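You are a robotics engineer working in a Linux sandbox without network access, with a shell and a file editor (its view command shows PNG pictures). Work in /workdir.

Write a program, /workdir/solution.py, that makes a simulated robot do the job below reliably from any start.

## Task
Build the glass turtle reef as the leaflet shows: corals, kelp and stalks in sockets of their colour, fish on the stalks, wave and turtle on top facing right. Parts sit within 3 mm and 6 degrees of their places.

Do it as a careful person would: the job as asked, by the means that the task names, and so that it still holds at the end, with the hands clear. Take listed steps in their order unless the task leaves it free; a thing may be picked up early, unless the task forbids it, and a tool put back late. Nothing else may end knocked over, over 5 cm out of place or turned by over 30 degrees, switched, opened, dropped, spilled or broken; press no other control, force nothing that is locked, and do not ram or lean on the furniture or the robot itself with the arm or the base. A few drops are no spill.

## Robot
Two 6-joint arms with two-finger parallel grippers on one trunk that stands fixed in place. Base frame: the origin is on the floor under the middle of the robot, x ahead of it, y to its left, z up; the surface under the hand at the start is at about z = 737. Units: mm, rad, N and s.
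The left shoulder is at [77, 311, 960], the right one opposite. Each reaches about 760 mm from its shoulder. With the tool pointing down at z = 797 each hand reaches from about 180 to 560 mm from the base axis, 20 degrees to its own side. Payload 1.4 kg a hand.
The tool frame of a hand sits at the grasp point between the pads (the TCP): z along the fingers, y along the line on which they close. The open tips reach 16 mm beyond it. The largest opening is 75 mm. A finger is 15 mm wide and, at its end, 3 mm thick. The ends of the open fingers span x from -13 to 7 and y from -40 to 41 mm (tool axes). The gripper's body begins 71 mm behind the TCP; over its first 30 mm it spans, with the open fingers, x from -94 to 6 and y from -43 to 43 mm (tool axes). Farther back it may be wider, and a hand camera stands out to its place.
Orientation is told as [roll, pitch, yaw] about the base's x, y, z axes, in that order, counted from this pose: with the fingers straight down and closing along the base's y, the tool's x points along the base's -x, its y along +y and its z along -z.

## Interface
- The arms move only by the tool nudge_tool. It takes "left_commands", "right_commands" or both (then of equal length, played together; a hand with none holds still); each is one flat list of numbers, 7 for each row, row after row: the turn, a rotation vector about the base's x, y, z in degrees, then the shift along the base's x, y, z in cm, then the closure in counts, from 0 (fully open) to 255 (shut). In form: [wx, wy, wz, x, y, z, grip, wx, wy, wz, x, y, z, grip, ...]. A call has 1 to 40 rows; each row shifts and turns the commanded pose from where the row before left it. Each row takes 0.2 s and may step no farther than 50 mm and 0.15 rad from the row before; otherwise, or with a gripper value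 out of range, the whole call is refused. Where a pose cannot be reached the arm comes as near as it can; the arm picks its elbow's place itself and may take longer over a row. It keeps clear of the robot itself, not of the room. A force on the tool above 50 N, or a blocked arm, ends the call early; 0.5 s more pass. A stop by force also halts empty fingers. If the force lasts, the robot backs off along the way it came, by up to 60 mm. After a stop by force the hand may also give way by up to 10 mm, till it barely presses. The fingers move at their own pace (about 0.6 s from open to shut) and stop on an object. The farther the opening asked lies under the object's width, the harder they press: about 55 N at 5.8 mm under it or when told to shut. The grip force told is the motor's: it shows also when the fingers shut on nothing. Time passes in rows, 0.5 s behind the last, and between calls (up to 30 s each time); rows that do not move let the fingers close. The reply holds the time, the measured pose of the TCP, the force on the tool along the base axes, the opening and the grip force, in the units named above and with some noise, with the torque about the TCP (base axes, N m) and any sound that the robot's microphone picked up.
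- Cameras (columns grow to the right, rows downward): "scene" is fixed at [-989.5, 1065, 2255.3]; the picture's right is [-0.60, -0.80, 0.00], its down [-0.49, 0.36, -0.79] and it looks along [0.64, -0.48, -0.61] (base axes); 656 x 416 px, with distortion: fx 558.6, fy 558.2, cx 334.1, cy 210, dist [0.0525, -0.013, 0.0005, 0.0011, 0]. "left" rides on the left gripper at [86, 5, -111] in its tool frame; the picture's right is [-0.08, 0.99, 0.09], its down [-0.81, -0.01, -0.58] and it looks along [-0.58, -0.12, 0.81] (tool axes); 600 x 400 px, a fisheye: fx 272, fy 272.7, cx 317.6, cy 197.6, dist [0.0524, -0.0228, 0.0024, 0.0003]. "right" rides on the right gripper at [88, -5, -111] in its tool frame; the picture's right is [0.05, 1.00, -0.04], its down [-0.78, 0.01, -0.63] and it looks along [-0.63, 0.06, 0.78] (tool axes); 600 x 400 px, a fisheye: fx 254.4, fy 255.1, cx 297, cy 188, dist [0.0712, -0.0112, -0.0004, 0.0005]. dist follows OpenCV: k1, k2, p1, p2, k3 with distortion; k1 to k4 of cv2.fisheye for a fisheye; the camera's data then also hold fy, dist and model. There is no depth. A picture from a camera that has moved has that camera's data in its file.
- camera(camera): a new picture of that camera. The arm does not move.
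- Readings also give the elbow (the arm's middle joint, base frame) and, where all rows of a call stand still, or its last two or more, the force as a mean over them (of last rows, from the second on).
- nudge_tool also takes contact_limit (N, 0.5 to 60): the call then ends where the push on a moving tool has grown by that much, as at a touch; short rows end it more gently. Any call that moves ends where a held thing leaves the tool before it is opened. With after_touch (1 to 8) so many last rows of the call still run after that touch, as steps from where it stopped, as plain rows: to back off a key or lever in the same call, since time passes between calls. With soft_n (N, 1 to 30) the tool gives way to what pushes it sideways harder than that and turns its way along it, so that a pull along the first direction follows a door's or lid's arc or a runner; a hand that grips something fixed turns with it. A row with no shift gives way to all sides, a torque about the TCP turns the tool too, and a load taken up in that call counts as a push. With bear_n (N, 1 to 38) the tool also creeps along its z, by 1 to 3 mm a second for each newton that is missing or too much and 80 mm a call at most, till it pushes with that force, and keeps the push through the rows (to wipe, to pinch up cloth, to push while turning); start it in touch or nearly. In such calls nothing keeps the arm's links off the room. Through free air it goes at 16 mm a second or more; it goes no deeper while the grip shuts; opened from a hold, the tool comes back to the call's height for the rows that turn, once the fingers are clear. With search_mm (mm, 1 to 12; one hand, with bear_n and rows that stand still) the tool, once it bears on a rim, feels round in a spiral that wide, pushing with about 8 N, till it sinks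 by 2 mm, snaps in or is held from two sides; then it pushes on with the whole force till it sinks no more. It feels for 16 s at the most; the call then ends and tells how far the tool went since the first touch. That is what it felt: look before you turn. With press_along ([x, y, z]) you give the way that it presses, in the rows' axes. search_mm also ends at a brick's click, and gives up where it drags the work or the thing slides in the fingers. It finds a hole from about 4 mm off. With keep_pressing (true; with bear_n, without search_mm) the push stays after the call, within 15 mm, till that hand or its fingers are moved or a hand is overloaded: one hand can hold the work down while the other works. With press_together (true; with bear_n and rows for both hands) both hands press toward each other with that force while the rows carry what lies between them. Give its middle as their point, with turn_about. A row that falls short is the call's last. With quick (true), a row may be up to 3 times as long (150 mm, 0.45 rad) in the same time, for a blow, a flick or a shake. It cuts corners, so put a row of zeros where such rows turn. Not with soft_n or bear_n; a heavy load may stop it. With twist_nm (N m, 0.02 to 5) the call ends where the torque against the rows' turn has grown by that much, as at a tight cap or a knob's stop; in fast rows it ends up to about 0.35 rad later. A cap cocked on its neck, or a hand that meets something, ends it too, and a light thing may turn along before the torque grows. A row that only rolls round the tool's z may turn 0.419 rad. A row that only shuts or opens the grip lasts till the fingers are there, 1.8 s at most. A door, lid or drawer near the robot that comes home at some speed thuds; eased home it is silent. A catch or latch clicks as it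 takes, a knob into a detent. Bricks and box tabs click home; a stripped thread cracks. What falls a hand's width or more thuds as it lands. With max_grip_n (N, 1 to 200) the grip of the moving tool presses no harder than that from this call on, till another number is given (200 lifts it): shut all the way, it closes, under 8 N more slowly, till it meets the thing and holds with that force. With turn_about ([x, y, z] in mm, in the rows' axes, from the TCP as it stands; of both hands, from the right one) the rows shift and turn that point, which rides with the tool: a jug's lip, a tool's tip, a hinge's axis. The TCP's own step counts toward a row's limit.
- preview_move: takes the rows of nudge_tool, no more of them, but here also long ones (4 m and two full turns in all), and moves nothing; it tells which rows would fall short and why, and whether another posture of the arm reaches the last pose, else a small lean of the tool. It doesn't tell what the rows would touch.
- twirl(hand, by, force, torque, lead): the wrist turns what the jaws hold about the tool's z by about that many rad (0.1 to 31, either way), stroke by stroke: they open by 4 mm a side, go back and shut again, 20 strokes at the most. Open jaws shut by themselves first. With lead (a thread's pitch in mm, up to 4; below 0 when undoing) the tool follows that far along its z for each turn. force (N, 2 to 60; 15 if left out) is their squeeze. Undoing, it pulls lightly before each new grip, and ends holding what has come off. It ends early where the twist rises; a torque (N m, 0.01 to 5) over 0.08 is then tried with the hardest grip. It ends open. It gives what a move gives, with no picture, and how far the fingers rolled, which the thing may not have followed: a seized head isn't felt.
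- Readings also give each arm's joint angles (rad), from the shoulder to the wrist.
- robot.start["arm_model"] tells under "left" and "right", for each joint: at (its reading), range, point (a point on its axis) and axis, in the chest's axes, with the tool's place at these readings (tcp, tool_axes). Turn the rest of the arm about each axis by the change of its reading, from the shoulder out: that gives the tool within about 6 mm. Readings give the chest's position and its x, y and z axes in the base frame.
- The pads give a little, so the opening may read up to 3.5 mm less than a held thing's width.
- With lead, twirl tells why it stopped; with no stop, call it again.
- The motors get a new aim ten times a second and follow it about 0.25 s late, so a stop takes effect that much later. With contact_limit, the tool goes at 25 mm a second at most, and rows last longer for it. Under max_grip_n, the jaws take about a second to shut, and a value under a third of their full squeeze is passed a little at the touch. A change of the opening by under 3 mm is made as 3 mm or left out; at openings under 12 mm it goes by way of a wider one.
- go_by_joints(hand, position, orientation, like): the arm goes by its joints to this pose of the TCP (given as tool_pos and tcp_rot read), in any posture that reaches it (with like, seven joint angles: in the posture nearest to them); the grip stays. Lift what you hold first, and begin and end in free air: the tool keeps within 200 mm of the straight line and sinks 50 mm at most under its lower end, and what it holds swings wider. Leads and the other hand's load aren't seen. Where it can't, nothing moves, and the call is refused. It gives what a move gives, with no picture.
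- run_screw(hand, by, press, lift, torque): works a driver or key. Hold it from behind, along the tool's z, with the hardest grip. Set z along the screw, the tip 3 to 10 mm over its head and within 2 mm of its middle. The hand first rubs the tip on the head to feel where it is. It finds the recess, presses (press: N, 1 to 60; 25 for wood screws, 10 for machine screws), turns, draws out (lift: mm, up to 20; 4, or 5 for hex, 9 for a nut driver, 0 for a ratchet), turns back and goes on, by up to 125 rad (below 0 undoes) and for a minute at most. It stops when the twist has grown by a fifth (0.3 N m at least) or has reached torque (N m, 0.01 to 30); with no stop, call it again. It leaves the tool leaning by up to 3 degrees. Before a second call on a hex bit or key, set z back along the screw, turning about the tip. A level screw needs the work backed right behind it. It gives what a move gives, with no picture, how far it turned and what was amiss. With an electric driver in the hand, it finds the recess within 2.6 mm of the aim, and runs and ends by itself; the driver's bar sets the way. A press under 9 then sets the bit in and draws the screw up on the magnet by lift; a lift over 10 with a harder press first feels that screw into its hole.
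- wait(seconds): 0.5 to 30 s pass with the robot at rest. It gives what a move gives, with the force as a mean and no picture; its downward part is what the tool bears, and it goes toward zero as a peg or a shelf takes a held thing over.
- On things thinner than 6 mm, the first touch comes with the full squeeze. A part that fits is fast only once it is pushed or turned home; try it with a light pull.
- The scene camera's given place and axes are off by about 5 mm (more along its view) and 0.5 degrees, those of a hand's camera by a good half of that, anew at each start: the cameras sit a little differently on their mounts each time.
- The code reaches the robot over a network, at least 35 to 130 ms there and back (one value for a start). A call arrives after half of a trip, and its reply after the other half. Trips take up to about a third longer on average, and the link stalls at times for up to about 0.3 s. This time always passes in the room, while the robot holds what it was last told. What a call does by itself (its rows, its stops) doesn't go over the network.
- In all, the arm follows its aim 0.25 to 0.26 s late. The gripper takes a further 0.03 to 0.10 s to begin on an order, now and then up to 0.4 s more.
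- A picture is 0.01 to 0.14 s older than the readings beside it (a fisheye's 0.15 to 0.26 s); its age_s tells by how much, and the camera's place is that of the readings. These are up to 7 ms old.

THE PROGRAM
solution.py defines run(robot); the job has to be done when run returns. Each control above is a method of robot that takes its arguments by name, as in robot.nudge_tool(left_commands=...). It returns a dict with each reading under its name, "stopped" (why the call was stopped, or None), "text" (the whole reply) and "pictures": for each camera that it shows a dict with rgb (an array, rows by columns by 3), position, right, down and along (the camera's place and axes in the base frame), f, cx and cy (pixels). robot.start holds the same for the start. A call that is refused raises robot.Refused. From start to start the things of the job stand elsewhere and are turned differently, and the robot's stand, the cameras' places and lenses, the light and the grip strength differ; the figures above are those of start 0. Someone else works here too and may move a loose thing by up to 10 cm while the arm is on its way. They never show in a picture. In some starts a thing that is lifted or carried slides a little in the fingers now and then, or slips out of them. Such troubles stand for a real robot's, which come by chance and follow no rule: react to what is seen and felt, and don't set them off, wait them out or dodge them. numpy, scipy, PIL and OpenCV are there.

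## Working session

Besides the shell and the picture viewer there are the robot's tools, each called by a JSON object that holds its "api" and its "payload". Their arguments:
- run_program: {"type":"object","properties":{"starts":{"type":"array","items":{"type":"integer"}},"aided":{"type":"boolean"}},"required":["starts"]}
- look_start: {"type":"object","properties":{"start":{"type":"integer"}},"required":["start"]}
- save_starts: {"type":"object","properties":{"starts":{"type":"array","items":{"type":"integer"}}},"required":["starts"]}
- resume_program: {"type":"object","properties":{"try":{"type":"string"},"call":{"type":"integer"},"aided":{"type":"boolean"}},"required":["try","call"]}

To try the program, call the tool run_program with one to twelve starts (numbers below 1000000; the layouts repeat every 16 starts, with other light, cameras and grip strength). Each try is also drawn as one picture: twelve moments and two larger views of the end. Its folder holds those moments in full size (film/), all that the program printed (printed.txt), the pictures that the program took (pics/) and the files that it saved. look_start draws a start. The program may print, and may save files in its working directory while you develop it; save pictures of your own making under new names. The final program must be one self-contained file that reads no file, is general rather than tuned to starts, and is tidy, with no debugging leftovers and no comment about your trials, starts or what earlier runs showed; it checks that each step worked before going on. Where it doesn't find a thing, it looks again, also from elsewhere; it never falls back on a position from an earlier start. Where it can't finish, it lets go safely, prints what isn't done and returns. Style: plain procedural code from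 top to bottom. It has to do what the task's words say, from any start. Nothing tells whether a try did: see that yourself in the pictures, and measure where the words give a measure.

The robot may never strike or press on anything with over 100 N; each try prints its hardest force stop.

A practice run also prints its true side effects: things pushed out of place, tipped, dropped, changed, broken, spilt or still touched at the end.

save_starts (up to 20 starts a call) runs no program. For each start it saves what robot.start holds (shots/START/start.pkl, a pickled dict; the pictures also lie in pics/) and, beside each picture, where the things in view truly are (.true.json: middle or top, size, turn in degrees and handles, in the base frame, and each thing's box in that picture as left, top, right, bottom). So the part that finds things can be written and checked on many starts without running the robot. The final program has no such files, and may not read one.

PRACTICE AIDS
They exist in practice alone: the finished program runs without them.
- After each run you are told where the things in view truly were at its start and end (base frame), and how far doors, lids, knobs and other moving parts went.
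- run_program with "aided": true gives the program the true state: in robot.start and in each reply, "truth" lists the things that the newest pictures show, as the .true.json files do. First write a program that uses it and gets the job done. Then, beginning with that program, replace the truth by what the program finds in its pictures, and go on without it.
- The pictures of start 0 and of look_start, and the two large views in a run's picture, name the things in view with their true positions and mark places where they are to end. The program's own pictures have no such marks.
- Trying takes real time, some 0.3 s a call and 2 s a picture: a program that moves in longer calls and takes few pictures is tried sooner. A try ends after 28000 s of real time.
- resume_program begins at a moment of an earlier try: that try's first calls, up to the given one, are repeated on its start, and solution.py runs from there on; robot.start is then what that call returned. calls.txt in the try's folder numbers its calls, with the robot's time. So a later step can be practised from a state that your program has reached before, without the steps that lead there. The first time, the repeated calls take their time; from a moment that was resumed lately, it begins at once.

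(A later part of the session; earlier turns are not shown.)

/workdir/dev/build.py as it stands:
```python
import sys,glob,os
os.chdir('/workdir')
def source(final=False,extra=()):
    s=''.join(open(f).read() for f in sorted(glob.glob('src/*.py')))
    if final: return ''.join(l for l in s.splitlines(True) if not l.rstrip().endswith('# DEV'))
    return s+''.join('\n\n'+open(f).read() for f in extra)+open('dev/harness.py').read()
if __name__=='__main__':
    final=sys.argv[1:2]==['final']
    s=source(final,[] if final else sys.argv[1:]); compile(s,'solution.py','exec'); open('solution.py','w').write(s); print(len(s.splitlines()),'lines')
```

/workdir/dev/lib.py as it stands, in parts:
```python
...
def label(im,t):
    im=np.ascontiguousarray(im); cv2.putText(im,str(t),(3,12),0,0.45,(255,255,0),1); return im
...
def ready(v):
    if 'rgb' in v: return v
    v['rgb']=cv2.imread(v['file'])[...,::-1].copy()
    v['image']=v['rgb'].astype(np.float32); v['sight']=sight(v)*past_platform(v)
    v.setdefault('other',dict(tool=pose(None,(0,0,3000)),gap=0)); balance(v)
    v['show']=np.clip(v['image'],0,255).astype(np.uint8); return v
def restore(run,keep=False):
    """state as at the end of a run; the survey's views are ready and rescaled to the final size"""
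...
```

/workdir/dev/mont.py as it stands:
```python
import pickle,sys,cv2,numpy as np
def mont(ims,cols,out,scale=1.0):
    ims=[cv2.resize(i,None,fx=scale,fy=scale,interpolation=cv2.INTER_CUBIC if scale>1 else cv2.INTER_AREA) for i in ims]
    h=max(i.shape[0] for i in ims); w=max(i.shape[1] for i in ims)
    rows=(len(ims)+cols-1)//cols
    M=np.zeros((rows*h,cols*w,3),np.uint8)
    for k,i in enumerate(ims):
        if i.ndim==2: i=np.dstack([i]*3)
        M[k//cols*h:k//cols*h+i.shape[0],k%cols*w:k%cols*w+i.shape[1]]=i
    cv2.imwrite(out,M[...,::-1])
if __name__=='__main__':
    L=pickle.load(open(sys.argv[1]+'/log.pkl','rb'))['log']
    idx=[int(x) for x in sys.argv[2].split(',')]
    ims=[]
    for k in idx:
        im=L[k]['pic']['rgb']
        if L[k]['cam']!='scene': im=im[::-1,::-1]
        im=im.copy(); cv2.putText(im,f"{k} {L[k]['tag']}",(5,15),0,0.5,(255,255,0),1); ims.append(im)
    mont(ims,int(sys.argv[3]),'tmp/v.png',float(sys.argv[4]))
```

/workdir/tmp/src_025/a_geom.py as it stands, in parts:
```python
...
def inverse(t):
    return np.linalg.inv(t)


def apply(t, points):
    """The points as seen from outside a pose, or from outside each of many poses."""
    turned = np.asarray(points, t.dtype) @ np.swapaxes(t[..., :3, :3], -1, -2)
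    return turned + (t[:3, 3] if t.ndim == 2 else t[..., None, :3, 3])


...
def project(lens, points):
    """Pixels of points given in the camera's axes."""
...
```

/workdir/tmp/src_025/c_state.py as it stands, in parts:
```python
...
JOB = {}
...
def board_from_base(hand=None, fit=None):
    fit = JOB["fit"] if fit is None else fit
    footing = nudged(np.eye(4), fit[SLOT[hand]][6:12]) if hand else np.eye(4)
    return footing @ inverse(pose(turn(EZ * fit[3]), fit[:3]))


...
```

```bash
cd /workdir && cat src/b_parts.py; cat dev/t_srch.py
```

```text
# ---------------------------------------------------------------- the parts
# Each part is a few convex pieces in a frame of its own: origin at its foot, z up, x the way it faces.
# A piece has a colour and a weight that tells how closely it follows the true outline.

WOOD_HUE = 33
# For each colour: its usual hue and saturation, how far a pixel's hue may be off, and the least share of that saturation.
HUES = dict(red=(8, 0.6, 12, 0.72), orange=(21, 0.7, 11, 0.72), yellow=(45, 0.68, 12, 0.72), green=(100, 0.52, 32, 0.48),
            teal=(158, 0.35, 32, 0.33), purple=(294, 0.42, 38, 0.48), pink=(-10, 0.45, 23, 0.38))
BALL = 1.02 * np.array([(np.sqrt(1 - z * z) * np.cos(2.4 * k), np.sqrt(1 - z * z) * np.sin(2.4 * k), z)
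                        for k, z in enumerate(np.linspace(-0.99, 0.99, 90))])


def box_corners(low, high):
    return np.array([(x, y, z) for x in (low[0], high[0]) for y in (low[1], high[1]) for z in (low[2], high[2])], float)


def block(x, y, bottom, top):
    return box_corners((-x, -y, bottom), (x, y, top))


def drum(*rims):
    """A round body through these rims: radius (or the two radii of an oval) and height."""
    angles = np.arange(20) * np.pi / 10
    return np.vstack([np.c_[np.c_[np.cos(angles), np.sin(angles)] * r, np.full(20, z)] for r, z in rims])


def egg(*middle_and_radii):
    return BALL * middle_and_radii[3:] + middle_and_radii[:3]


def limb(*eggs):
    return [np.r_[egg(*a), egg(*b)] for a, b in zip(eggs, eggs[1:])]


def pieces(colour, weight, *bodies):
    return [dict(hull=body[ConvexHull(body).vertices], colour=colour, weight=weight) for body in bodies]


def coral(colour, weight, *crown):
    return (pieces(colour, 1, drum((3.8, 0), (3.8, 12.6)), drum((8.4, 12.6), (8.4, 20)))
            + pieces(colour, weight, *crown))


def turtle():
    flippers = (limb((16.1, 16.4, 20.8, 4.2, 4.2, 2.7), (17.3, 27.2, 19.8, 5.4, 5.4, 2.1),
                     (12, 37.9, 18.6, 4.8, 4.8, 1), (0, 46.6, 16.2, 1.2, 1.2, 0.7))
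                + limb((-18.9, 12.9, 19.1, 5.1, 5.1, 1.6), (-27.7, 19.6, 16.4, 2, 2, 0.8)))
    return pieces("green", 1, block(5.2, 3.6, 0, 12), block(9, 8, 12, 15), egg(0.2, 0, 22.4, 23.1, 18, 8.2),
                  egg(28.8, 0, 25.4, 8.8, 5.4, 5.8), *flippers, *(flipper * (1, -1, 1) for flipper in flippers))


def fish():
    tail = np.r_[box_corners((-14.5, -1.5, 14.6), (-14, 1.5, 18.6)), box_corners((-19.2, -1, 11.3), (-19, 1, 21.7))]
    return pieces("red", 1, drum((7.1, 0), (7.1, 9.1)), egg(0, 0, 16.6, 14.5, 7.4, 8), tail)


def wave():
    sections = ((-1.1, 23.6, 8.8, 10.6), (-6.2, 34.6, 10.3, 15), (-12.4, 49.9, 8.5, 20), (-14.7, 63.9, 6.6, 22.4),
                (-11.1, 76.3, 6.4, 22.9), (-2.8, 88, 4.5, 23.4), (7.5, 93.8, 4.3, 22.2), (24.6, 95.1, 3.7, 20.3),
                (33.7, 89.3, 4, 17), (38.5, 81.4, 3.2, 15.4), (35.4, 68.6, 1.6, 9.6), (25.5, 68.3, 1, 2.7))
    ribs = [np.r_[egg(x, half - r, z, r, r, r), egg(x, r - half, z, r, r, r)] for x, z, r, half in sections]
    body = [np.r_[a, b] for a, b in zip(ribs, ribs[1:])]
    return (pieces("glass", 1, block(4.2, 7.3, 0, 15.6), block(10.6, 11.6, 15.6, 22.2), *body[:7])
            + pieces("glass", 0.4, *body[7:]) + pieces("white", 0, block(10.6, 9.4, -17, 0) + SADDLE))


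def saddle_creases():
    """Points on the edges of the wave's white saddle: place, direction and the normals of the two faces."""
    rows = []
    for k in range(4):
        out, along = turn(EZ * k * np.pi / 2).T[:2]
        for half, side in (((10.6, 9.4, 0), out), ((5.4, 3.8, 0), EZ)):
            for t in np.linspace(-0.85, 0.85, int(1.5 * half[0])):
                rows.append(np.r_[SADDLE + (out + t * along) * half, along, EZ, side])
        rows += [np.r_[SADDLE + (out + along) * (10.6, 9.4, 0) - EZ * down, EZ, out, along] for down in range(1, 11)]
    return np.array(rows)


STALK_LENGTH = 62.4
SADDLE = np.array([3.75, 0.0, 111.3])
CREASES = saddle_creases()
SHAPES = dict(
    anemone=coral("pink", 0.1, drum((6.5, 20), (10.5, 37), (6, 42))),
    brain=coral("yellow", 1, egg(0, 0, 27.7, 11.1, 11.1, 10.6)),
    staghorn=coral("orange", 0, drum((3, 20), (9.9, 42), (4, 48.2))),
    sponge=coral("purple", 0.1, drum((8, 20), (8.8, 39), (6, 46.5))),
    kelp=coral("green", 0.05, drum((3, 20), (7, 35), (7, 52), (3, 68.7))),
    stalk=pieces("teal", 1, drum((3.78, 0), (3.78, STALK_LENGTH))),
    fish=fish(), wave=wave(), turtle=turtle())
PEGS = ("anemone", "brain", "staghorn", "sponge", "stalk", "kelp")


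def core_points(shape):
    """Points well inside a part's coloured pieces."""
    random, points = np.random.default_rng(0), []
    for piece in shape:
        if piece["colour"] == shape[0]["colour"]:
            hull, middle = piece["hull"], piece["hull"].mean(0)
            ends = random.choice(hull, (2, int(np.sqrt(ConvexHull(hull).area))))
            mixed = ends[0] + (ends[1] - ends[0]) * random.uniform(0, 0.5, (ends.shape[1], 1))
            inset = np.clip(1 - 4.5 / np.ptp(hull, axis=0), 0.3, 0.9) if piece["weight"] == 1 else (0.4, 0.4, 0.9)
            points.append(middle + (mixed - middle) * inset)
    return random.permutation(np.vstack(points))[:110]


CORES = {kind: core_points(shape) for kind, shape in SHAPES.items()}
FIXTURES = ([box_corners((x0, y0, 0), (x1, y1, z)) for (x0, x1, y0, y1), z in zip([MAT] + RACKS, (0, RACK_TOP, RACK_TOP))]
            + [drum((r, z)) + EX * MOUND_SLOT[0] for r, z in ((BASE_RADII + 1, BASE_TOP), (35, 28), (30, 35), (25, MOUND_SLOT[2]))]
            + [apply(pose(turn(EZ * np.radians(yaw)), (x, y, 0)), block(*CLEAT_SIZE[:2], 0, CLEAT_SIZE[2])) for x, y, yaw in CLEATS]
            + [block(18.8, 17.1, 0, 0) + WAVE_STAND, block(12.5, 13.5, 0, 0) + TURTLE_STAND]
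            + [drum((r, z)) + place for place in FISH_STANDS for r, z in ((10.5, 0), (3.6, 7.3))])
DEPTHS = dict(dict.fromkeys(PEGS, 12.6), stalk=14.0, fish=9.0, wave=15.6, turtle=12.0)
STALK_TOP, STALK_PIVOT = BASE_TOP - DEPTHS["stalk"] + STALK_LENGTH, BASE_TOP - DEPTHS["stalk"] / 2


def leaflet():
    """The leaflet's steps in their order: each part, and where its foot enters and which way it faces."""
    pegs = [(kind, pose(None, SOCKET_ENTRIES[k])) for kind in PEGS for k in np.argsort(-SOCKETS[:, 0])
            if RINGS[k] == SHAPES[kind][0]["colour"]]
    fishes = [("fish", pose(turn(EZ * np.radians(yaw)), np.r_[SOCKETS[k], STALK_TOP]))
              for k, yaw in ((0, 90), (4, 180), (11, 0))]
    mound = pose(turn(-EZ * np.pi / 2), MOUND_SLOT)
    return pegs + fishes + [("wave", mound), ("turtle", mound @ pose(None, SADDLE - EZ * DEPTHS["wave"]))]
# search_thing on recorded view triples / surveys: t_srch.py run n
exec(open('dev/lib.py').read())
if os.environ.get('P'): exec(os.environ['P'])
run=sys.argv[1]; R=restore('runs/'+run,True); V=R['views']
w=[t for t in JOB['things'] if t['kind']=='wave'][0]
JOB['things']=[t for t in JOB['things'] if t['goal'] is None or t is w]
sets=[V[:12]]+[V[12+3*k:15+3*k] for k in range(int(sys.argv[2]))]
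for S in sets:
    S=[ready(v) for v in S if v['located']]
    if not S: continue
    p,s=search_thing(w,S)
    print(run,S[-1]['call'],'%.2f'%s,*([] if p is None else [p[:3,3].round(),p[:3,2],p[:3,0]]),flush=True)
    if len(S)==3:
        for v in S: [v.pop(k) for k in ('rgb','image','show')]
```

```bash
cd /workdir && grep -n -E "PLATFORM|MAST" src/*.py | cut -c1-200; cat src/c_state.py; cat dev/lib.py
```

```text
src/d_see.py:13:PLATFORM = box_corners((-300, -445, 0), (153, 445, 858))
src/d_see.py:14:MAST = box_corners((-120, -65, 0), (35, 65, 1600))
src/d_see.py:46:    normal = np.cross(PLATFORM[-1] - camera[:3, 3], EY) @ camera[:3, :3]
src/d_see.py:47:    return (ARM[view["hand"]]["rays"] @ unit(normal) > 0.03) | (camera[2, 3] < PLATFORM[-1, 2])
src/g_plan.py:32:    for hull in [PLATFORM, MAST] + [drum((60, 50)) + foot for foot in ARM_FOOT.values()]:
src/j_handle.py:65:        if thing["hand"] and np.vstack(hulls_of(thing, inverse(board_from_base()) @ thing["pose"]))[:, 0].min() < PLATFORM[-1, 0] + 10:


# ---------------------------------------------------------------- where the hands truly are
# The readings come from the motors. Every hand picture of the board tells the camera's true pose, and all
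# of them together tell the board's place and size and each arm's joint zeros, footing and camera seat.

JOB = {}
ARM = {}
PLAY = np.radians([0.07, 0.0, 0.0, 0.0, 0.06, 0.05])
ARM_SPREAD = np.r_[np.radians([0.5, 0.5, 0.6, 2.5, 2.5, 3.0]), np.radians([0.3, 1.0, 0.3]), 5, 4, 5,
                   np.radians([0.25] * 3), 2.5, 2.5, 2.5]
SLOT = {"left": slice(5, 23), "right": slice(23, 41)}


def read_pose(hand):
    reading = JOB["reading"]
    return pose(Rotation.from_euler("xyz", reading[hand + "_tcp_rot"]).as_matrix() @ DOWN, reading[hand + "_tool_pos"])


def other_hand(hand):
    return HANDS[hand == HANDS[0]]


def opening(hand):
    return JOB["reading"][hand + "_opening"]


def size():
    return JOB["fit"][4]


def begin(robot):
    usual = np.r_[470.0, 0.0, 755.0, 0.0, 1.0, np.zeros(36)]
    JOB.update(robot=robot, reading=robot.start, fit=usual.copy(), usual=usual, sightings=[],
               failures=[], hues=dict(HUES), random=np.random.default_rng(0),
               things=[dict(kind=kind, pose=None, hand=None, spot=None, goal=None, vague=False, misses=0)
                       for kind, _ in leaflet()],
               spread=np.r_[300.0, 300.0, 20.0, 1.0, 0.04, ARM_SPREAD, ARM_SPREAD])
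    for hand in HANDS:
        now, lens = read_pose(hand), robot.start["pictures"][hand]
        pixels = np.indices(lens["rgb"].shape[:2])[::-1].transpose(1, 2, 0)
        ARM[hand] = dict(command=now, grip=0, slack=np.zeros(6), held=None, last=None, colours=dict(mat=[], sand=[], wood=[]),
                         seat=inverse(now) @ camera_pose(lens), lens=lens, rays=rays(lens, pixels))


def board_from_base(hand=None, fit=None):
    fit = JOB["fit"] if fit is None else fit
    footing = nudged(np.eye(4), fit[SLOT[hand]][6:12]) if hand else np.eye(4)
    return footing @ inverse(pose(turn(EZ * fit[3]), fit[:3]))


def camera_seat(hand, fit=None):
    return nudged(ARM[hand]["seat"], (JOB["fit"] if fit is None else fit)[SLOT[hand]][12:18])


def joint_errors(hand, q, fit=None):
    """What the joints' zeros and the sag under the arm's weight add to their readings."""
    slope = q[..., 1] + q[..., 2] + q[..., 3]
    sag = np.zeros(np.shape(q))
    sag[..., 1] = 0.005 * np.sin(q[..., 1])
    sag[..., 3] = 0.011 * np.sin(slope) * np.cos(q[..., 4])
    sag[..., 4] = 0.003 * np.cos(slope) * np.sin(q[..., 4])
    return sag + (JOB["fit"] if fit is None else fit)[SLOT[hand]][:6]


def true_pose(hand, q, fit=None):
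    return board_from_base(hand, fit) @ arm_chain(hand, q + joint_errors(hand, q, fit))[-1]


def motor_joints(hand, tools):
    """Joint readings that bring the tool to poses on the board, and the room left in the joints' ranges."""
    q = arm_joints(hand, inverse(board_from_base(hand)) @ tools)[0]
    q = q - joint_errors(hand, q)
    return q, np.minimum(q - JOINT_LOW, JOINT_HIGH - q).min(-1)


def local_error(hand, tool):
    """What the last picture showed beyond the fit, fading with the way from there."""
    if ARM[hand]["last"] is None:
        return np.zeros(6)
    there, error = ARM[hand]["last"]
    way = difference(tool, there)
    return error * np.exp(-(np.linalg.norm(way[3:]) / 120) ** 2 - (np.linalg.norm(way[:3]) / 0.6) ** 2)


def tool_now(hand):
    tool = true_pose(hand, arm_joints(hand, read_pose(hand))[0] + ARM[hand]["slack"])
    return nudged(tool, local_error(hand, tool))


def wobble(hand, q):
    """The covariance of what the fit can't foretell of a camera's pose."""
    camera = true_pose(hand, q) @ camera_seat(hand)
    steps = np.array([difference(true_pose(hand, q + e) @ camera_seat(hand), camera)
                      for e in np.diag(np.radians([0.07, 0.05, 0.05, 0.07, 0.07, 0.08]))])
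    return steps.T @ steps + np.diag([0.0006] * 3 + [0.25] * 3) ** 2


def sighting_error(sighting, fit):
    seen = pose(sighting["camera"][:3, :3], sighting["camera"][:3, 3] * fit[4] / sighting["size"])
    return difference(true_pose(sighting["hand"], sighting["q"], fit) @ camera_seat(sighting["hand"], fit), seen)


def sighting_slopes(sighting):
    slopes, error = np.zeros((6, 41)), sighting_error(sighting, JOB["fit"])
    for k in [*range(5), *range(41)[SLOT[sighting["hand"]]]]:
        slopes[:, k] = (sighting_error(sighting, JOB["fit"] + 1e-5 * np.eye(41)[k]) - error) / 1e-5
    return slopes


def refit():
    few = len(JOB["sightings"]) < 12
    for _ in range(3 if few else 1):
        stiffness = np.diag(JOB["spread"] ** -2.0)
        pull = stiffness @ (JOB["fit"] - JOB["usual"])
        for sighting in JOB["sightings"]:
            if few or "slopes" not in sighting:
                sighting["slopes"] = sighting_slopes(sighting)
            error = sighting_error(sighting, JOB["fit"])
            weight = sighting["weight"] / (1 if few else 1 + error @ sighting["weight"] @ error / 30)
            stiffness += sighting["slopes"].T @ weight @ sighting["slopes"]
            pull += sighting["slopes"].T @ weight @ error
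        JOB["doubt"] = np.linalg.inv(stiffness)
        JOB["fit"] = JOB["fit"] - JOB["doubt"] @ pull
import sys,glob,pickle,cv2,json,os,numpy as np
sys.path.insert(0,'/workdir/dev'); os.chdir('/workdir')
from mont import mont
import build
exec(build.source(False,[]).replace('_run = run','_run = globals().get("run")'),globals())
note=lambda *a:0
def load(run):
    """views of a run with their rgb"""
    if not os.path.isdir(str(run)): run=sorted(glob.glob(f'runs/*_start{run}/rec.pkl'))[-1][:-8]
    R=pickle.load(open(run+'/rec.pkl','rb'))
    f=[x for x in sorted(glob.glob(run+'/pics/*.png'),key=lambda s:int(os.path.basename(s).split('_')[0])) if '/000_' not in x]
    cams=[i for i,c in enumerate(R['calls']) if c[0]=='camera']
    for v in R['views']:
        v['file']=f[cams.index(v['n']-1)]
    return R
def label(im,t):
    im=np.ascontiguousarray(im); cv2.putText(im,str(t),(3,12),0,0.45,(255,255,0),1); return im
def plane(v,origin,ex,ey,half,res):
    """picture of the plane origin+ex*u+ey*w (u right, w up), true mm"""
    hx,hy=(half,half) if np.isscalar(half) else half
    u,w=np.meshgrid(np.arange(-hx,hx,1/res),np.arange(hy,-hy,-1/res))
    P=np.asarray(origin,float)+u[...,None]*np.asarray(ex,float)+w[...,None]*np.asarray(ey,float)
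    px=project(v,apply(inverse(v['camera']),P)).astype(np.float32)
    return cv2.remap(v.get('show',v['rgb']),px,None,cv2.INTER_CUBIC)
def top(v,origin,half,res): return plane(v,origin,(0,-1,0),(1,0,0),half,res)
def facing(v,p):
    d=unit(np.asarray(p,float)-v['camera'][:3,3]); ex=unit(np.cross(d,EZ)); return ex,np.cross(ex,d)
def crop(v,p,half,res): return plane(v,p,*facing(v,p),half,res)
def grid(im,res,step=10):
    im=im.copy(); h,w=im.shape[:2]
    for k in range(-40,41):
        for j in range(-40,41):
            cv2.circle(im,(int(w/2+k*step*res),int(h/2+j*step*res)),2 if k==j==0 else 1,(255,0,0) if k*j==0 else (255,255,0),-1)
    return im
def sight(v):
    rows, columns = np.indices(v["rgb"].shape[:2])
    hidden = (np.hypot(columns - v["cx"], rows - v["cy"]) > 1.1 * v["f"]).astype(np.uint8)
    hulls = hand_hulls(v['gap']) + [box_corners((-80, -36, -150), (-8, 36, -80))]
    return 1 - cv2.dilate(paint(hidden, v, [apply(inverse(v['seat']), hull) for hull in hulls]), np.ones((3, 3)))
NAME={'brain coral':'brain','anemone':'anemone','tube sponge':'sponge','fish stalk':'stalk','staghorn coral':'staghorn','kelp frond':'kelp','little fish':'fish'}
def truth(start):
    """true things of a layout in board mm: (kind, middle, size, yaw)"""
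    k=start%16; k=21 if k==5 else k
    x,y,a,s=json.load(open('dev/boards.json'))[str(k)]
    T={}
    for f in glob.glob(f'shots/{k}/pics/*.true.json'):
        d=json.load(open(f)); d=d['things'] if isinstance(d,dict) else d
        for t in d:
            if t['name'] in NAME: T[tuple(t['centre'])]=t
    z0=np.median([t['centre'][2] for t in T.values() if t['name']=='tube sponge'])-27.7*s
    return [(NAME[t['name']],turn(-EZ*a)@(np.array(t['centre'])-(x,y,z0)),t) for t in T.values()],s
class FakeRobot:
    def __init__(s,start): s.start=start
def ready(v):
    if 'rgb' in v: return v
    v['rgb']=cv2.imread(v['file'])[...,::-1].copy()
    v['image']=v['rgb'].astype(np.float32); v['sight']=sight(v)*past_platform(v)
    v.setdefault('other',dict(tool=pose(None,(0,0,3000)),gap=0)); balance(v)
    v['show']=np.clip(v['image'],0,255).astype(np.uint8); return v
def restore(run,keep=False):
    """state as at the end of a run; the survey's views are ready and rescaled to the final size"""
    R=load(run); V=R['views']
    if R.get('parent'): V=load('runs/'+R['parent'])['views']
    begin(FakeRobot(R['start'])); JOB['fit']=R['fit']; JOB['things']=[]
    for v in V[:14]:
        v['camera'][:3,3]*=size()/v['size']; ready(v)
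    if keep: learn_colours([v for v in V[:12] if v['located']]); JOB['things']=R['things']
    return R
def overlay(v,things,p,half,res,colour=(255,255,255)):
    im=crop(v,p,half,res); ex,ey=facing(v,p); c=v['camera'][:3,3]; d=unit(np.asarray(p)-c); h,w=im.shape[:2]
    for t in things:
        if t['pose'] is None: continue
        old=[q['weight'] for q in SHAPES[t['kind']]]
        for q in SHAPES[t['kind']]: q['weight']=1
        P=apply(t['pose'],outline(v,t,t['pose'])[:,:3])-c
        for q,o in zip(SHAPES[t['kind']],old): q['weight']=o
        P=P*(((p-c)@d)/(P@d))[:,None]+c-p
        for q in P: cv2.circle(im,(int((w/2+q@ex*res)*4),int((h/2-q@ey*res)*4)),3,colour,-1,shift=2)
    if things and os.environ.get('E'):
        P=EDGES[:,:3]*size()-c; P=P*(((p-c)@d)/(P@d))[:,None]+c-p
        for q in P[abs(P).max(1)<500]: cv2.circle(im,(int((w/2+q@ex*res)*4),int((h/2-q@ey*res)*4)),3,(0,255,0),-1,shift=2)
    return im
def best_views(V,p,n,r=15):
    sc=[sample(v['sight'].astype(np.float32),project(v,apply(inverse(v['camera']),np.array(p)+box_corners((-r,-r,-r),(r,r,r))))).mean()**3/np.linalg.norm(v['camera'][:3,3]-p) for v in V]
    return np.argsort(sc)[::-1][:n]
COUNT=dict(anemone=2,brain=2,staghorn=3,sponge=3,stalk=3,kelp=2,fish=3,wave=1,turtle=1)
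PAINT=dict(red=(255,0,0),orange=(255,140,0),yellow=(255,255,0),green=(0,200,0),teal=(0,220,220),purple=(150,50,255),pink=(255,130,200),glass=(60,100,255))
def classes(v):
    im=cv2.GaussianBlur(v['image'],(0,0),.7)
    return dict(v,show=np.clip(sum(likeness(im,c)[...,None]*np.array(p) for c,p in PAINT.items()),0,255).astype(np.uint8))
def at(run,call):
    """state at a checkpoint"""
    resume(FakeRobot(None),run,call)
```

```bash
cd /workdir && cat src/d_see.py
```

```text
# ---------------------------------------------------------------- pictures

OPPONENT = np.array([[1, -1, 0], [0.5, 0.5, -1], [0.2, 0.2, 0.2]], np.float32).T
FINGER_EDGE = np.array([(7, 19.0, -45), (7, 6.5, -15.5), (7, 1.4, 13), (7, -0.5, 13),
                        (-4, -0.5, 13), (-18, -0.2, -1), (-38, 1.1, -21)])
FINGER_HULLS = [[(7, -0.5, 14.3), (7, 3, 14.3), (-8, -0.5, 14.3), (-8, 3, 14.3), (8, -1, -16), (8, 7, -16), (-36, -1, -16)],
                [(8, 7, -15), (8, -1, -15), (-36, -1, -16), (8, 21, -45), (8, 27, -62), (-95, -1, -46),
                 (8, -1, -75), (8, 27, -75), (-95, -1, -75)]]
WRIST_HULLS = [box_corners((-80, -36, -150), (-8, 36, -80)), box_corners((-80, -36, -250), (-8, 36, -150)),
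               box_corners((-10, -20, -130), (102, 20, -94))]
PLATFORM = box_corners((-300, -445, 0), (153, 445, 858))
MAST = box_corners((-120, -65, 0), (35, 65, 1600))


def tone(rgb):
    return np.log(np.asarray(rgb, np.float32) + 12) @ OPPONENT


def paint(mask, lens, hulls, value=1):
    """Fills in convex bodies that are given in the camera's axes."""
    for hull in hulls:
        if (hull[:, 2] > 0.1 * np.linalg.norm(hull, axis=1)).all():
            cv2.fillConvexPoly(mask, cv2.convexHull((project(lens, hull) * 8).round().astype(np.int32)), value, shift=3)
    return mask


def hand_hulls(gap):
    fingers = [(np.array(hull) + EY * gap / 2) * (1, side, 1) for hull in FINGER_HULLS for side in (-1, 1)]
    return fingers + [box_corners((-95, y, -90), (9, y + 24, -47)) for y in (-48, -24, 0, 24)]


def open_sight(hand, lens):
    """The pixels of a hand's camera that its own gripper and the lens's rim leave free."""
    rows, columns = np.indices(lens["rgb"].shape[:2])
    hidden = (np.hypot(columns - lens["cx"], rows - lens["cy"]) > 1.1 * lens["f"]).astype(np.uint8)
    seat = inverse(camera_seat(hand))
    hulls = hand_hulls(opening(hand)) + WRIST_HULLS[:1]
    return 1 - cv2.dilate(paint(hidden, lens, [apply(seat, hull) for hull in hulls]), np.ones((3, 3)))


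def past_platform(view):
    """The pixels that look past the robot's own platform."""
    camera = inverse(board_from_base()) @ view["camera"]
    normal = np.cross(PLATFORM[-1] - camera[:3, 3], EY) @ camera[:3, :3]
    return (ARM[view["hand"]]["rays"] @ unit(normal) > 0.03) | (camera[2, 3] < PLATFORM[-1, 2])


def peak(values, index):
    """Where between its neighbours each row's value at index peaks."""
    index = np.clip(index, 1, values.shape[1] - 2)
    a, b, c = (values[np.arange(len(index)), index + k] for k in (-1, 0, 1))
    return index + np.clip(0.5 * (a - c) / np.minimum(a - 2 * b + c, -1e-6), -1, 1)


def find_board_edges(view, camera, free, reach):
    """For the model's edge points that show: the point, the pixel where its edge is seen, and the edge's normal."""
    points, outward, back = EDGES[:, :3] * size(), EDGES[:, 3:6], inverse(camera)
    pixels = project(view, apply(back, points))
    along = unit(project(view, apply(back, points + np.cross(EZ, outward))) - pixels)
    normal = along[:, ::-1] * (1, -1)
    spread = ((project(view, apply(back, points + outward)) - pixels) * normal).sum(1)
    normal *= np.sign(spread)[:, None]
    steps = np.arange(-reach - 2, reach + 2.01, 0.5)
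    grid = pixels[:, None] + normal[:, None] * steps[:, None]
    profile = sum(sample(view["image"], grid + along[:, None] * k) for k in (-1, 0, 1)) / 3
    visible = sample(free, grid) > 0.99
    wanted = tone(EDGES[:, 6:9]) - tone(EDGES[:, 9:12])
    change = tone(profile[:, :-8]) - tone(profile[:, 8:])
    match = (change * unit(wanted)[:, None]).sum(2)
    good = (match > EDGES[:, 12:13] * np.linalg.norm(change, axis=2)) & visible[:, :-8] & visible[:, 8:]
    good &= match > 0.25 * np.linalg.norm(wanted, axis=1)[:, None]
    slope = np.linalg.norm(profile[:, 2:-6] - profile[:, 6:-2], axis=2)
    good &= slope >= ndimage.maximum_filter1d(slope, 3, axis=1, mode="constant", cval=1e9)
    score = good * slope * np.exp(-0.5 * (steps[4:-4] / reach) ** 2)
    offset = steps[4] + 0.5 * peak(slope, score.argmax(1))
    expected = visible[:, len(steps) // 2] & (abs(spread) > 0.3)
    found = expected & (score.max(1) > 8)
    return points[found], (pixels + normal * offset[:, None])[found], normal[found], expected.sum()


def edge_misses(view, camera, points, pixels, normals):
    """How many pixels each point lies off its edge, and how that changes as the point shifts."""
    local = apply(inverse(camera), points + np.r_[np.zeros((1, 3)), 0.01 * np.eye(3)][:, None])
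    miss = ((project(view, local) - pixels) * normals).sum(-1)
    return miss[0], (miss[1:] - miss[0]).T / 0.01


def fit_camera(view, camera, guess, doubt, free, reaches):
    """Lays the board's edges on the picture. Gives the pose, how firmly they hold it, and how many fit of how many."""
    hold = np.linalg.inv(doubt)
    for reach in reaches:
        points, pixels, normals, expected = find_board_edges(view, camera, free, reach)
        for _ in range(4):
            miss, slope = edge_misses(view, camera, points, pixels, normals)
            slopes = -np.c_[np.cross(points - camera[:3, 3], slope), slope]
            weight = 1 / (1 + (miss / (0.3 * reach)) ** 2) ** 2 / (0.2 * reach) ** 2
            firmness = slopes.T @ (slopes * weight[:, None])
            pull = slopes.T @ (weight * miss) + hold @ difference(camera, guess)
            camera = nudged(camera, -np.linalg.solve(firmness + hold, pull))
    return camera, firmness, (abs(miss) < 0.7).sum(), expected


def search_camera(view, guess, doubt, free):
    """Finds the board from a rough guess: ever narrower draws of poses, scored by the colours they expect."""
    flat = np.array([(x, y, 0) for x in range(-185, 100, 28) for y in range(-280, 290, 28)], float)
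    on_rack = (abs(flat[:, 0]) < RACKS[0][1]) & (abs(flat[:, 1]) > RACKS[0][2])
    on_base = np.linalg.norm((flat[:, :2] - MOUND_SLOT[:2]) / BASE_RADII, axis=1) < 1
    flat[:, 2] = RACK_TOP * (on_rack | on_base)
    names = np.where(on_rack, "wood", np.where(on_base, "sand", "mat"))
    edges = EDGES[::3]
    wanted = tone(np.r_[[COLOURS[name] for name in names], edges[:, 6:9], edges[:, 9:12]]) * (1, 1, 1.5)
    random, middle, scatter = np.random.default_rng(0), np.zeros(6), doubt
    for count, blur in ((9000, 9), (2500, 7), (1200, 5), (800, 4), (600, 3), (600, 2), (600, 1.5), (600, 1.5)):
        apart = edges[:, 3:6] * np.where(edges[:, 12:13] > 0.5, 2.5, 2 * blur)
        points = np.r_[flat, edges[:, :3] - apart, edges[:, :3] + apart] * size()
        image = tone(cv2.GaussianBlur(view["image"], (0, 0), blur)) * np.float32((1, 1, 1.5))
        steps = random.multivariate_normal(middle, scatter, count, method="cholesky")
        scores = []
        for part in np.array_split(steps, count // 300):
            axes = Rotation.from_rotvec(part[:, :3]).as_matrix() @ guess[:3, :3]
            pixels = project(view, ((points - guess[:3, 3] - part[:, None, 3:]) @ axes).astype(np.float32))
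            shown = sample(free, pixels)[..., None]
            total = shown.sum(1, keepdims=True) + 1e-3
            a, b = ((c - (c * shown).sum(1, keepdims=True) / total) * shown for c in (sample(image, pixels), wanted))
            alike = (a * b).sum((1, 2)) / np.sqrt((a * a).sum((1, 2)) * (b * b).sum((1, 2)) + 1e-6)
            scores.append(alike * np.minimum(total.ravel() / (0.4 * len(points)), 1))
        best = steps[np.argsort(-np.concatenate(scores))[:30]]
        middle = best[:10].mean(0)
        scatter = 1.3 * np.cov(best.T) + 0.03 * scatter
    return nudged(guess, middle)


def look(hand, touching=False):
    """Takes a picture and works out from the board in it where the camera, and so the tool, truly is."""
    view = dict(JOB["robot"].camera(camera=hand)["pictures"][hand], hand=hand, gap=opening(hand), size=size())
    view["image"] = view["rgb"].astype(np.float32)
    view["sight"] = open_sight(hand, view)
    q = arm_joints(hand, camera_pose(view) @ inverse(ARM[hand]["seat"]))[0] + ARM[hand]["slack"]
    foretold = true_pose(hand, q)
    guess = foretold @ camera_seat(hand)
    sighting = dict(hand=hand, q=q, camera=guess, size=size())
    slopes, loose = sighting_slopes(sighting), wobble(hand, q)
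    doubt = slopes @ JOB["doubt"] @ slopes.T + loose * (9 if touching else 2)
    view.update(camera=guess, other=dict(tool=tool_now(other_hand(hand)), gap=opening(other_hand(hand))))
    view["sight"] *= past_platform(view)
    free = free_sight(view)
    unsure = np.trace(doubt[:3, :3]) > 0.02 ** 2 or np.trace(doubt[3:, 3:]) > 6 ** 2
    for searching in (True,) if unsure else (False, True):
        wide = doubt if unsure or not searching else 16 * doubt
        first = search_camera(view, guess, wide, free) if searching else guess
        camera, firmness, fitting, expected = fit_camera(view, first, guess, wide, free,
                                                         (12, 8, 5, 3, 2) if searching else (6, 3, 2))
        view["located"] = fitting > max(0.35 * expected, 100 if unsure else 25)
        if view["located"] or expected < 60:
            break
    view["camera"] = camera if view["located"] else nudged(foretold, local_error(hand, foretold)) @ camera_seat(hand)
    view["tool"] = view["camera"] @ inverse(camera_seat(hand))
    note("look", hand, "%d/%d" % (fitting, expected), "S" * searching, difference(view["tool"], foretold) * [57, 57, 57, 1, 1, 1], "" if view["located"] else "NOT LOCATED")  # DEV
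    if view["located"]:
        if not touching:
            noise = np.linalg.inv(firmness + 0.01 * np.linalg.inv(doubt))
            JOB["sightings"].append(dict(sighting, camera=camera, weight=np.linalg.inv(loose + noise)))
            refit()
        ARM[hand]["last"] = (view["tool"], difference(camera @ inverse(camera_seat(hand)), true_pose(hand, q)))
    follow_load(hand)
    balance(view)
    keep_view(view)  # DEV
    return view


def seat_camera(hand, views):
    """Finds from the fingers' outlines where the camera sits on the hand."""
    pairs = zip(FINGER_EDGE, FINGER_EDGE[1:], (10, 10, 0, 2, 8, 6))
    edge = np.array([np.r_[a + (b - a) * t, unit(b - a)] for a, b, n in pairs for t in np.linspace(0, 1, n + 2)[1:-1]])
    seat, bloom = camera_seat(hand), 0.4
    for reach in (9, 4, 3):
        misses, slopes = [], []
        for view in views:
            for side in (-1, 1):
                points = (edge[:, :3] + EY * view["gap"] / 2) * (1, side, 1)
                pixels = project(view, apply(inverse(seat), points))
                ahead = project(view, apply(inverse(seat), points + 0.1 * side * edge[:, 3:] * (1, side, 1)))
                normals = unit(ahead - pixels)[:, ::-1] * (-1, 1)
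                steps = np.arange(-reach - 1, reach + 1.01, 0.5)
                profile = sample(view["rgb"].astype(np.float32).mean(2), pixels[:, None] + normals[:, None] * steps[:, None])
                rise = profile[:, 4:] - profile[:, :-4]
                seen = pixels + normals * (steps[2] + 0.5 * peak(rise, rise.argmax(1)))[:, None]
                miss, slope = edge_misses(view, seat, points, seen, normals)
                clear = (rise.max(1) > 22) & (profile[:, 0] < 0.6 * profile[:, -1])
                misses.append(miss[clear])
                slopes.append(-np.c_[slope, np.ones(len(slope))][clear])
        miss, slopes, step = np.concatenate(misses) - bloom, np.vstack(slopes), np.zeros(4)
        for _ in range(6):
            weight = 1 / (1 + ((miss + slopes @ step) / (0.2 * reach)) ** 2)
            step = -np.linalg.solve(slopes.T @ (slopes * weight[:, None]) + np.diag([0.2, 0.2, 0.2, 5]),
                                    slopes.T @ (weight * miss))
        seat, bloom = shifted(seat, step[:3]), bloom + step[3]
    note("seat", hand, seat[:3, 3] - ARM[hand]["seat"][:3, 3], "kin", JOB["fit"][SLOT[hand]][15:18], "bloom %.2f" % bloom, len(miss), "%.2f" % np.median(abs(miss)))  # DEV
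    if (abs(miss) < 0.7).sum() > 60:
        JOB["usual"][SLOT[hand]][15:18] = seat[:3, 3] - ARM[hand]["seat"][:3, 3]
        JOB["spread"][SLOT[hand]][15:18] = 0.3, 0.15, 0.4
        refit()
```

```bash
cd /workdir && export OMP_NUM_THREADS=1 && cat > tmp/t.py <<'E'
exec(open('dev/lib.py').read())
R=restore('runs/027_start173',True); V=R['views']; ims=[]
B=board_from_base(); print(JOB['fit'][:5], apply(B,np.array([[153,0,858.],[153,150,858]])))
for c in (1628,1661,1700,1658):
    v=ready(min(V,key=lambda v:abs(v['call']-c))); im=np.clip(v['image']*1.7,0,255).astype(np.uint8)
    for k,z in enumerate(range(858,750,-20)):
        P=apply(B,np.array([(153,y,z) for y in range(-200,300,6)],float)); P=apply(inverse(v['camera']),P); P=P[P[:,2]>10]
        for p in project(v,P): cv2.circle(im,tuple(int(x) for x in p),1,[(255,0,0),(0,255,0),(0,100,255)][k%3],-1)
    ims.append(label(im,c))
mont(ims,2,'tmp/m.png')
E
python3 tmp/t.py
```

```text
[390.33  51.86 757.61   0.11   1.03] [[-241.6   -25.47  100.39]
 [-225.12  123.62  100.39]]
```

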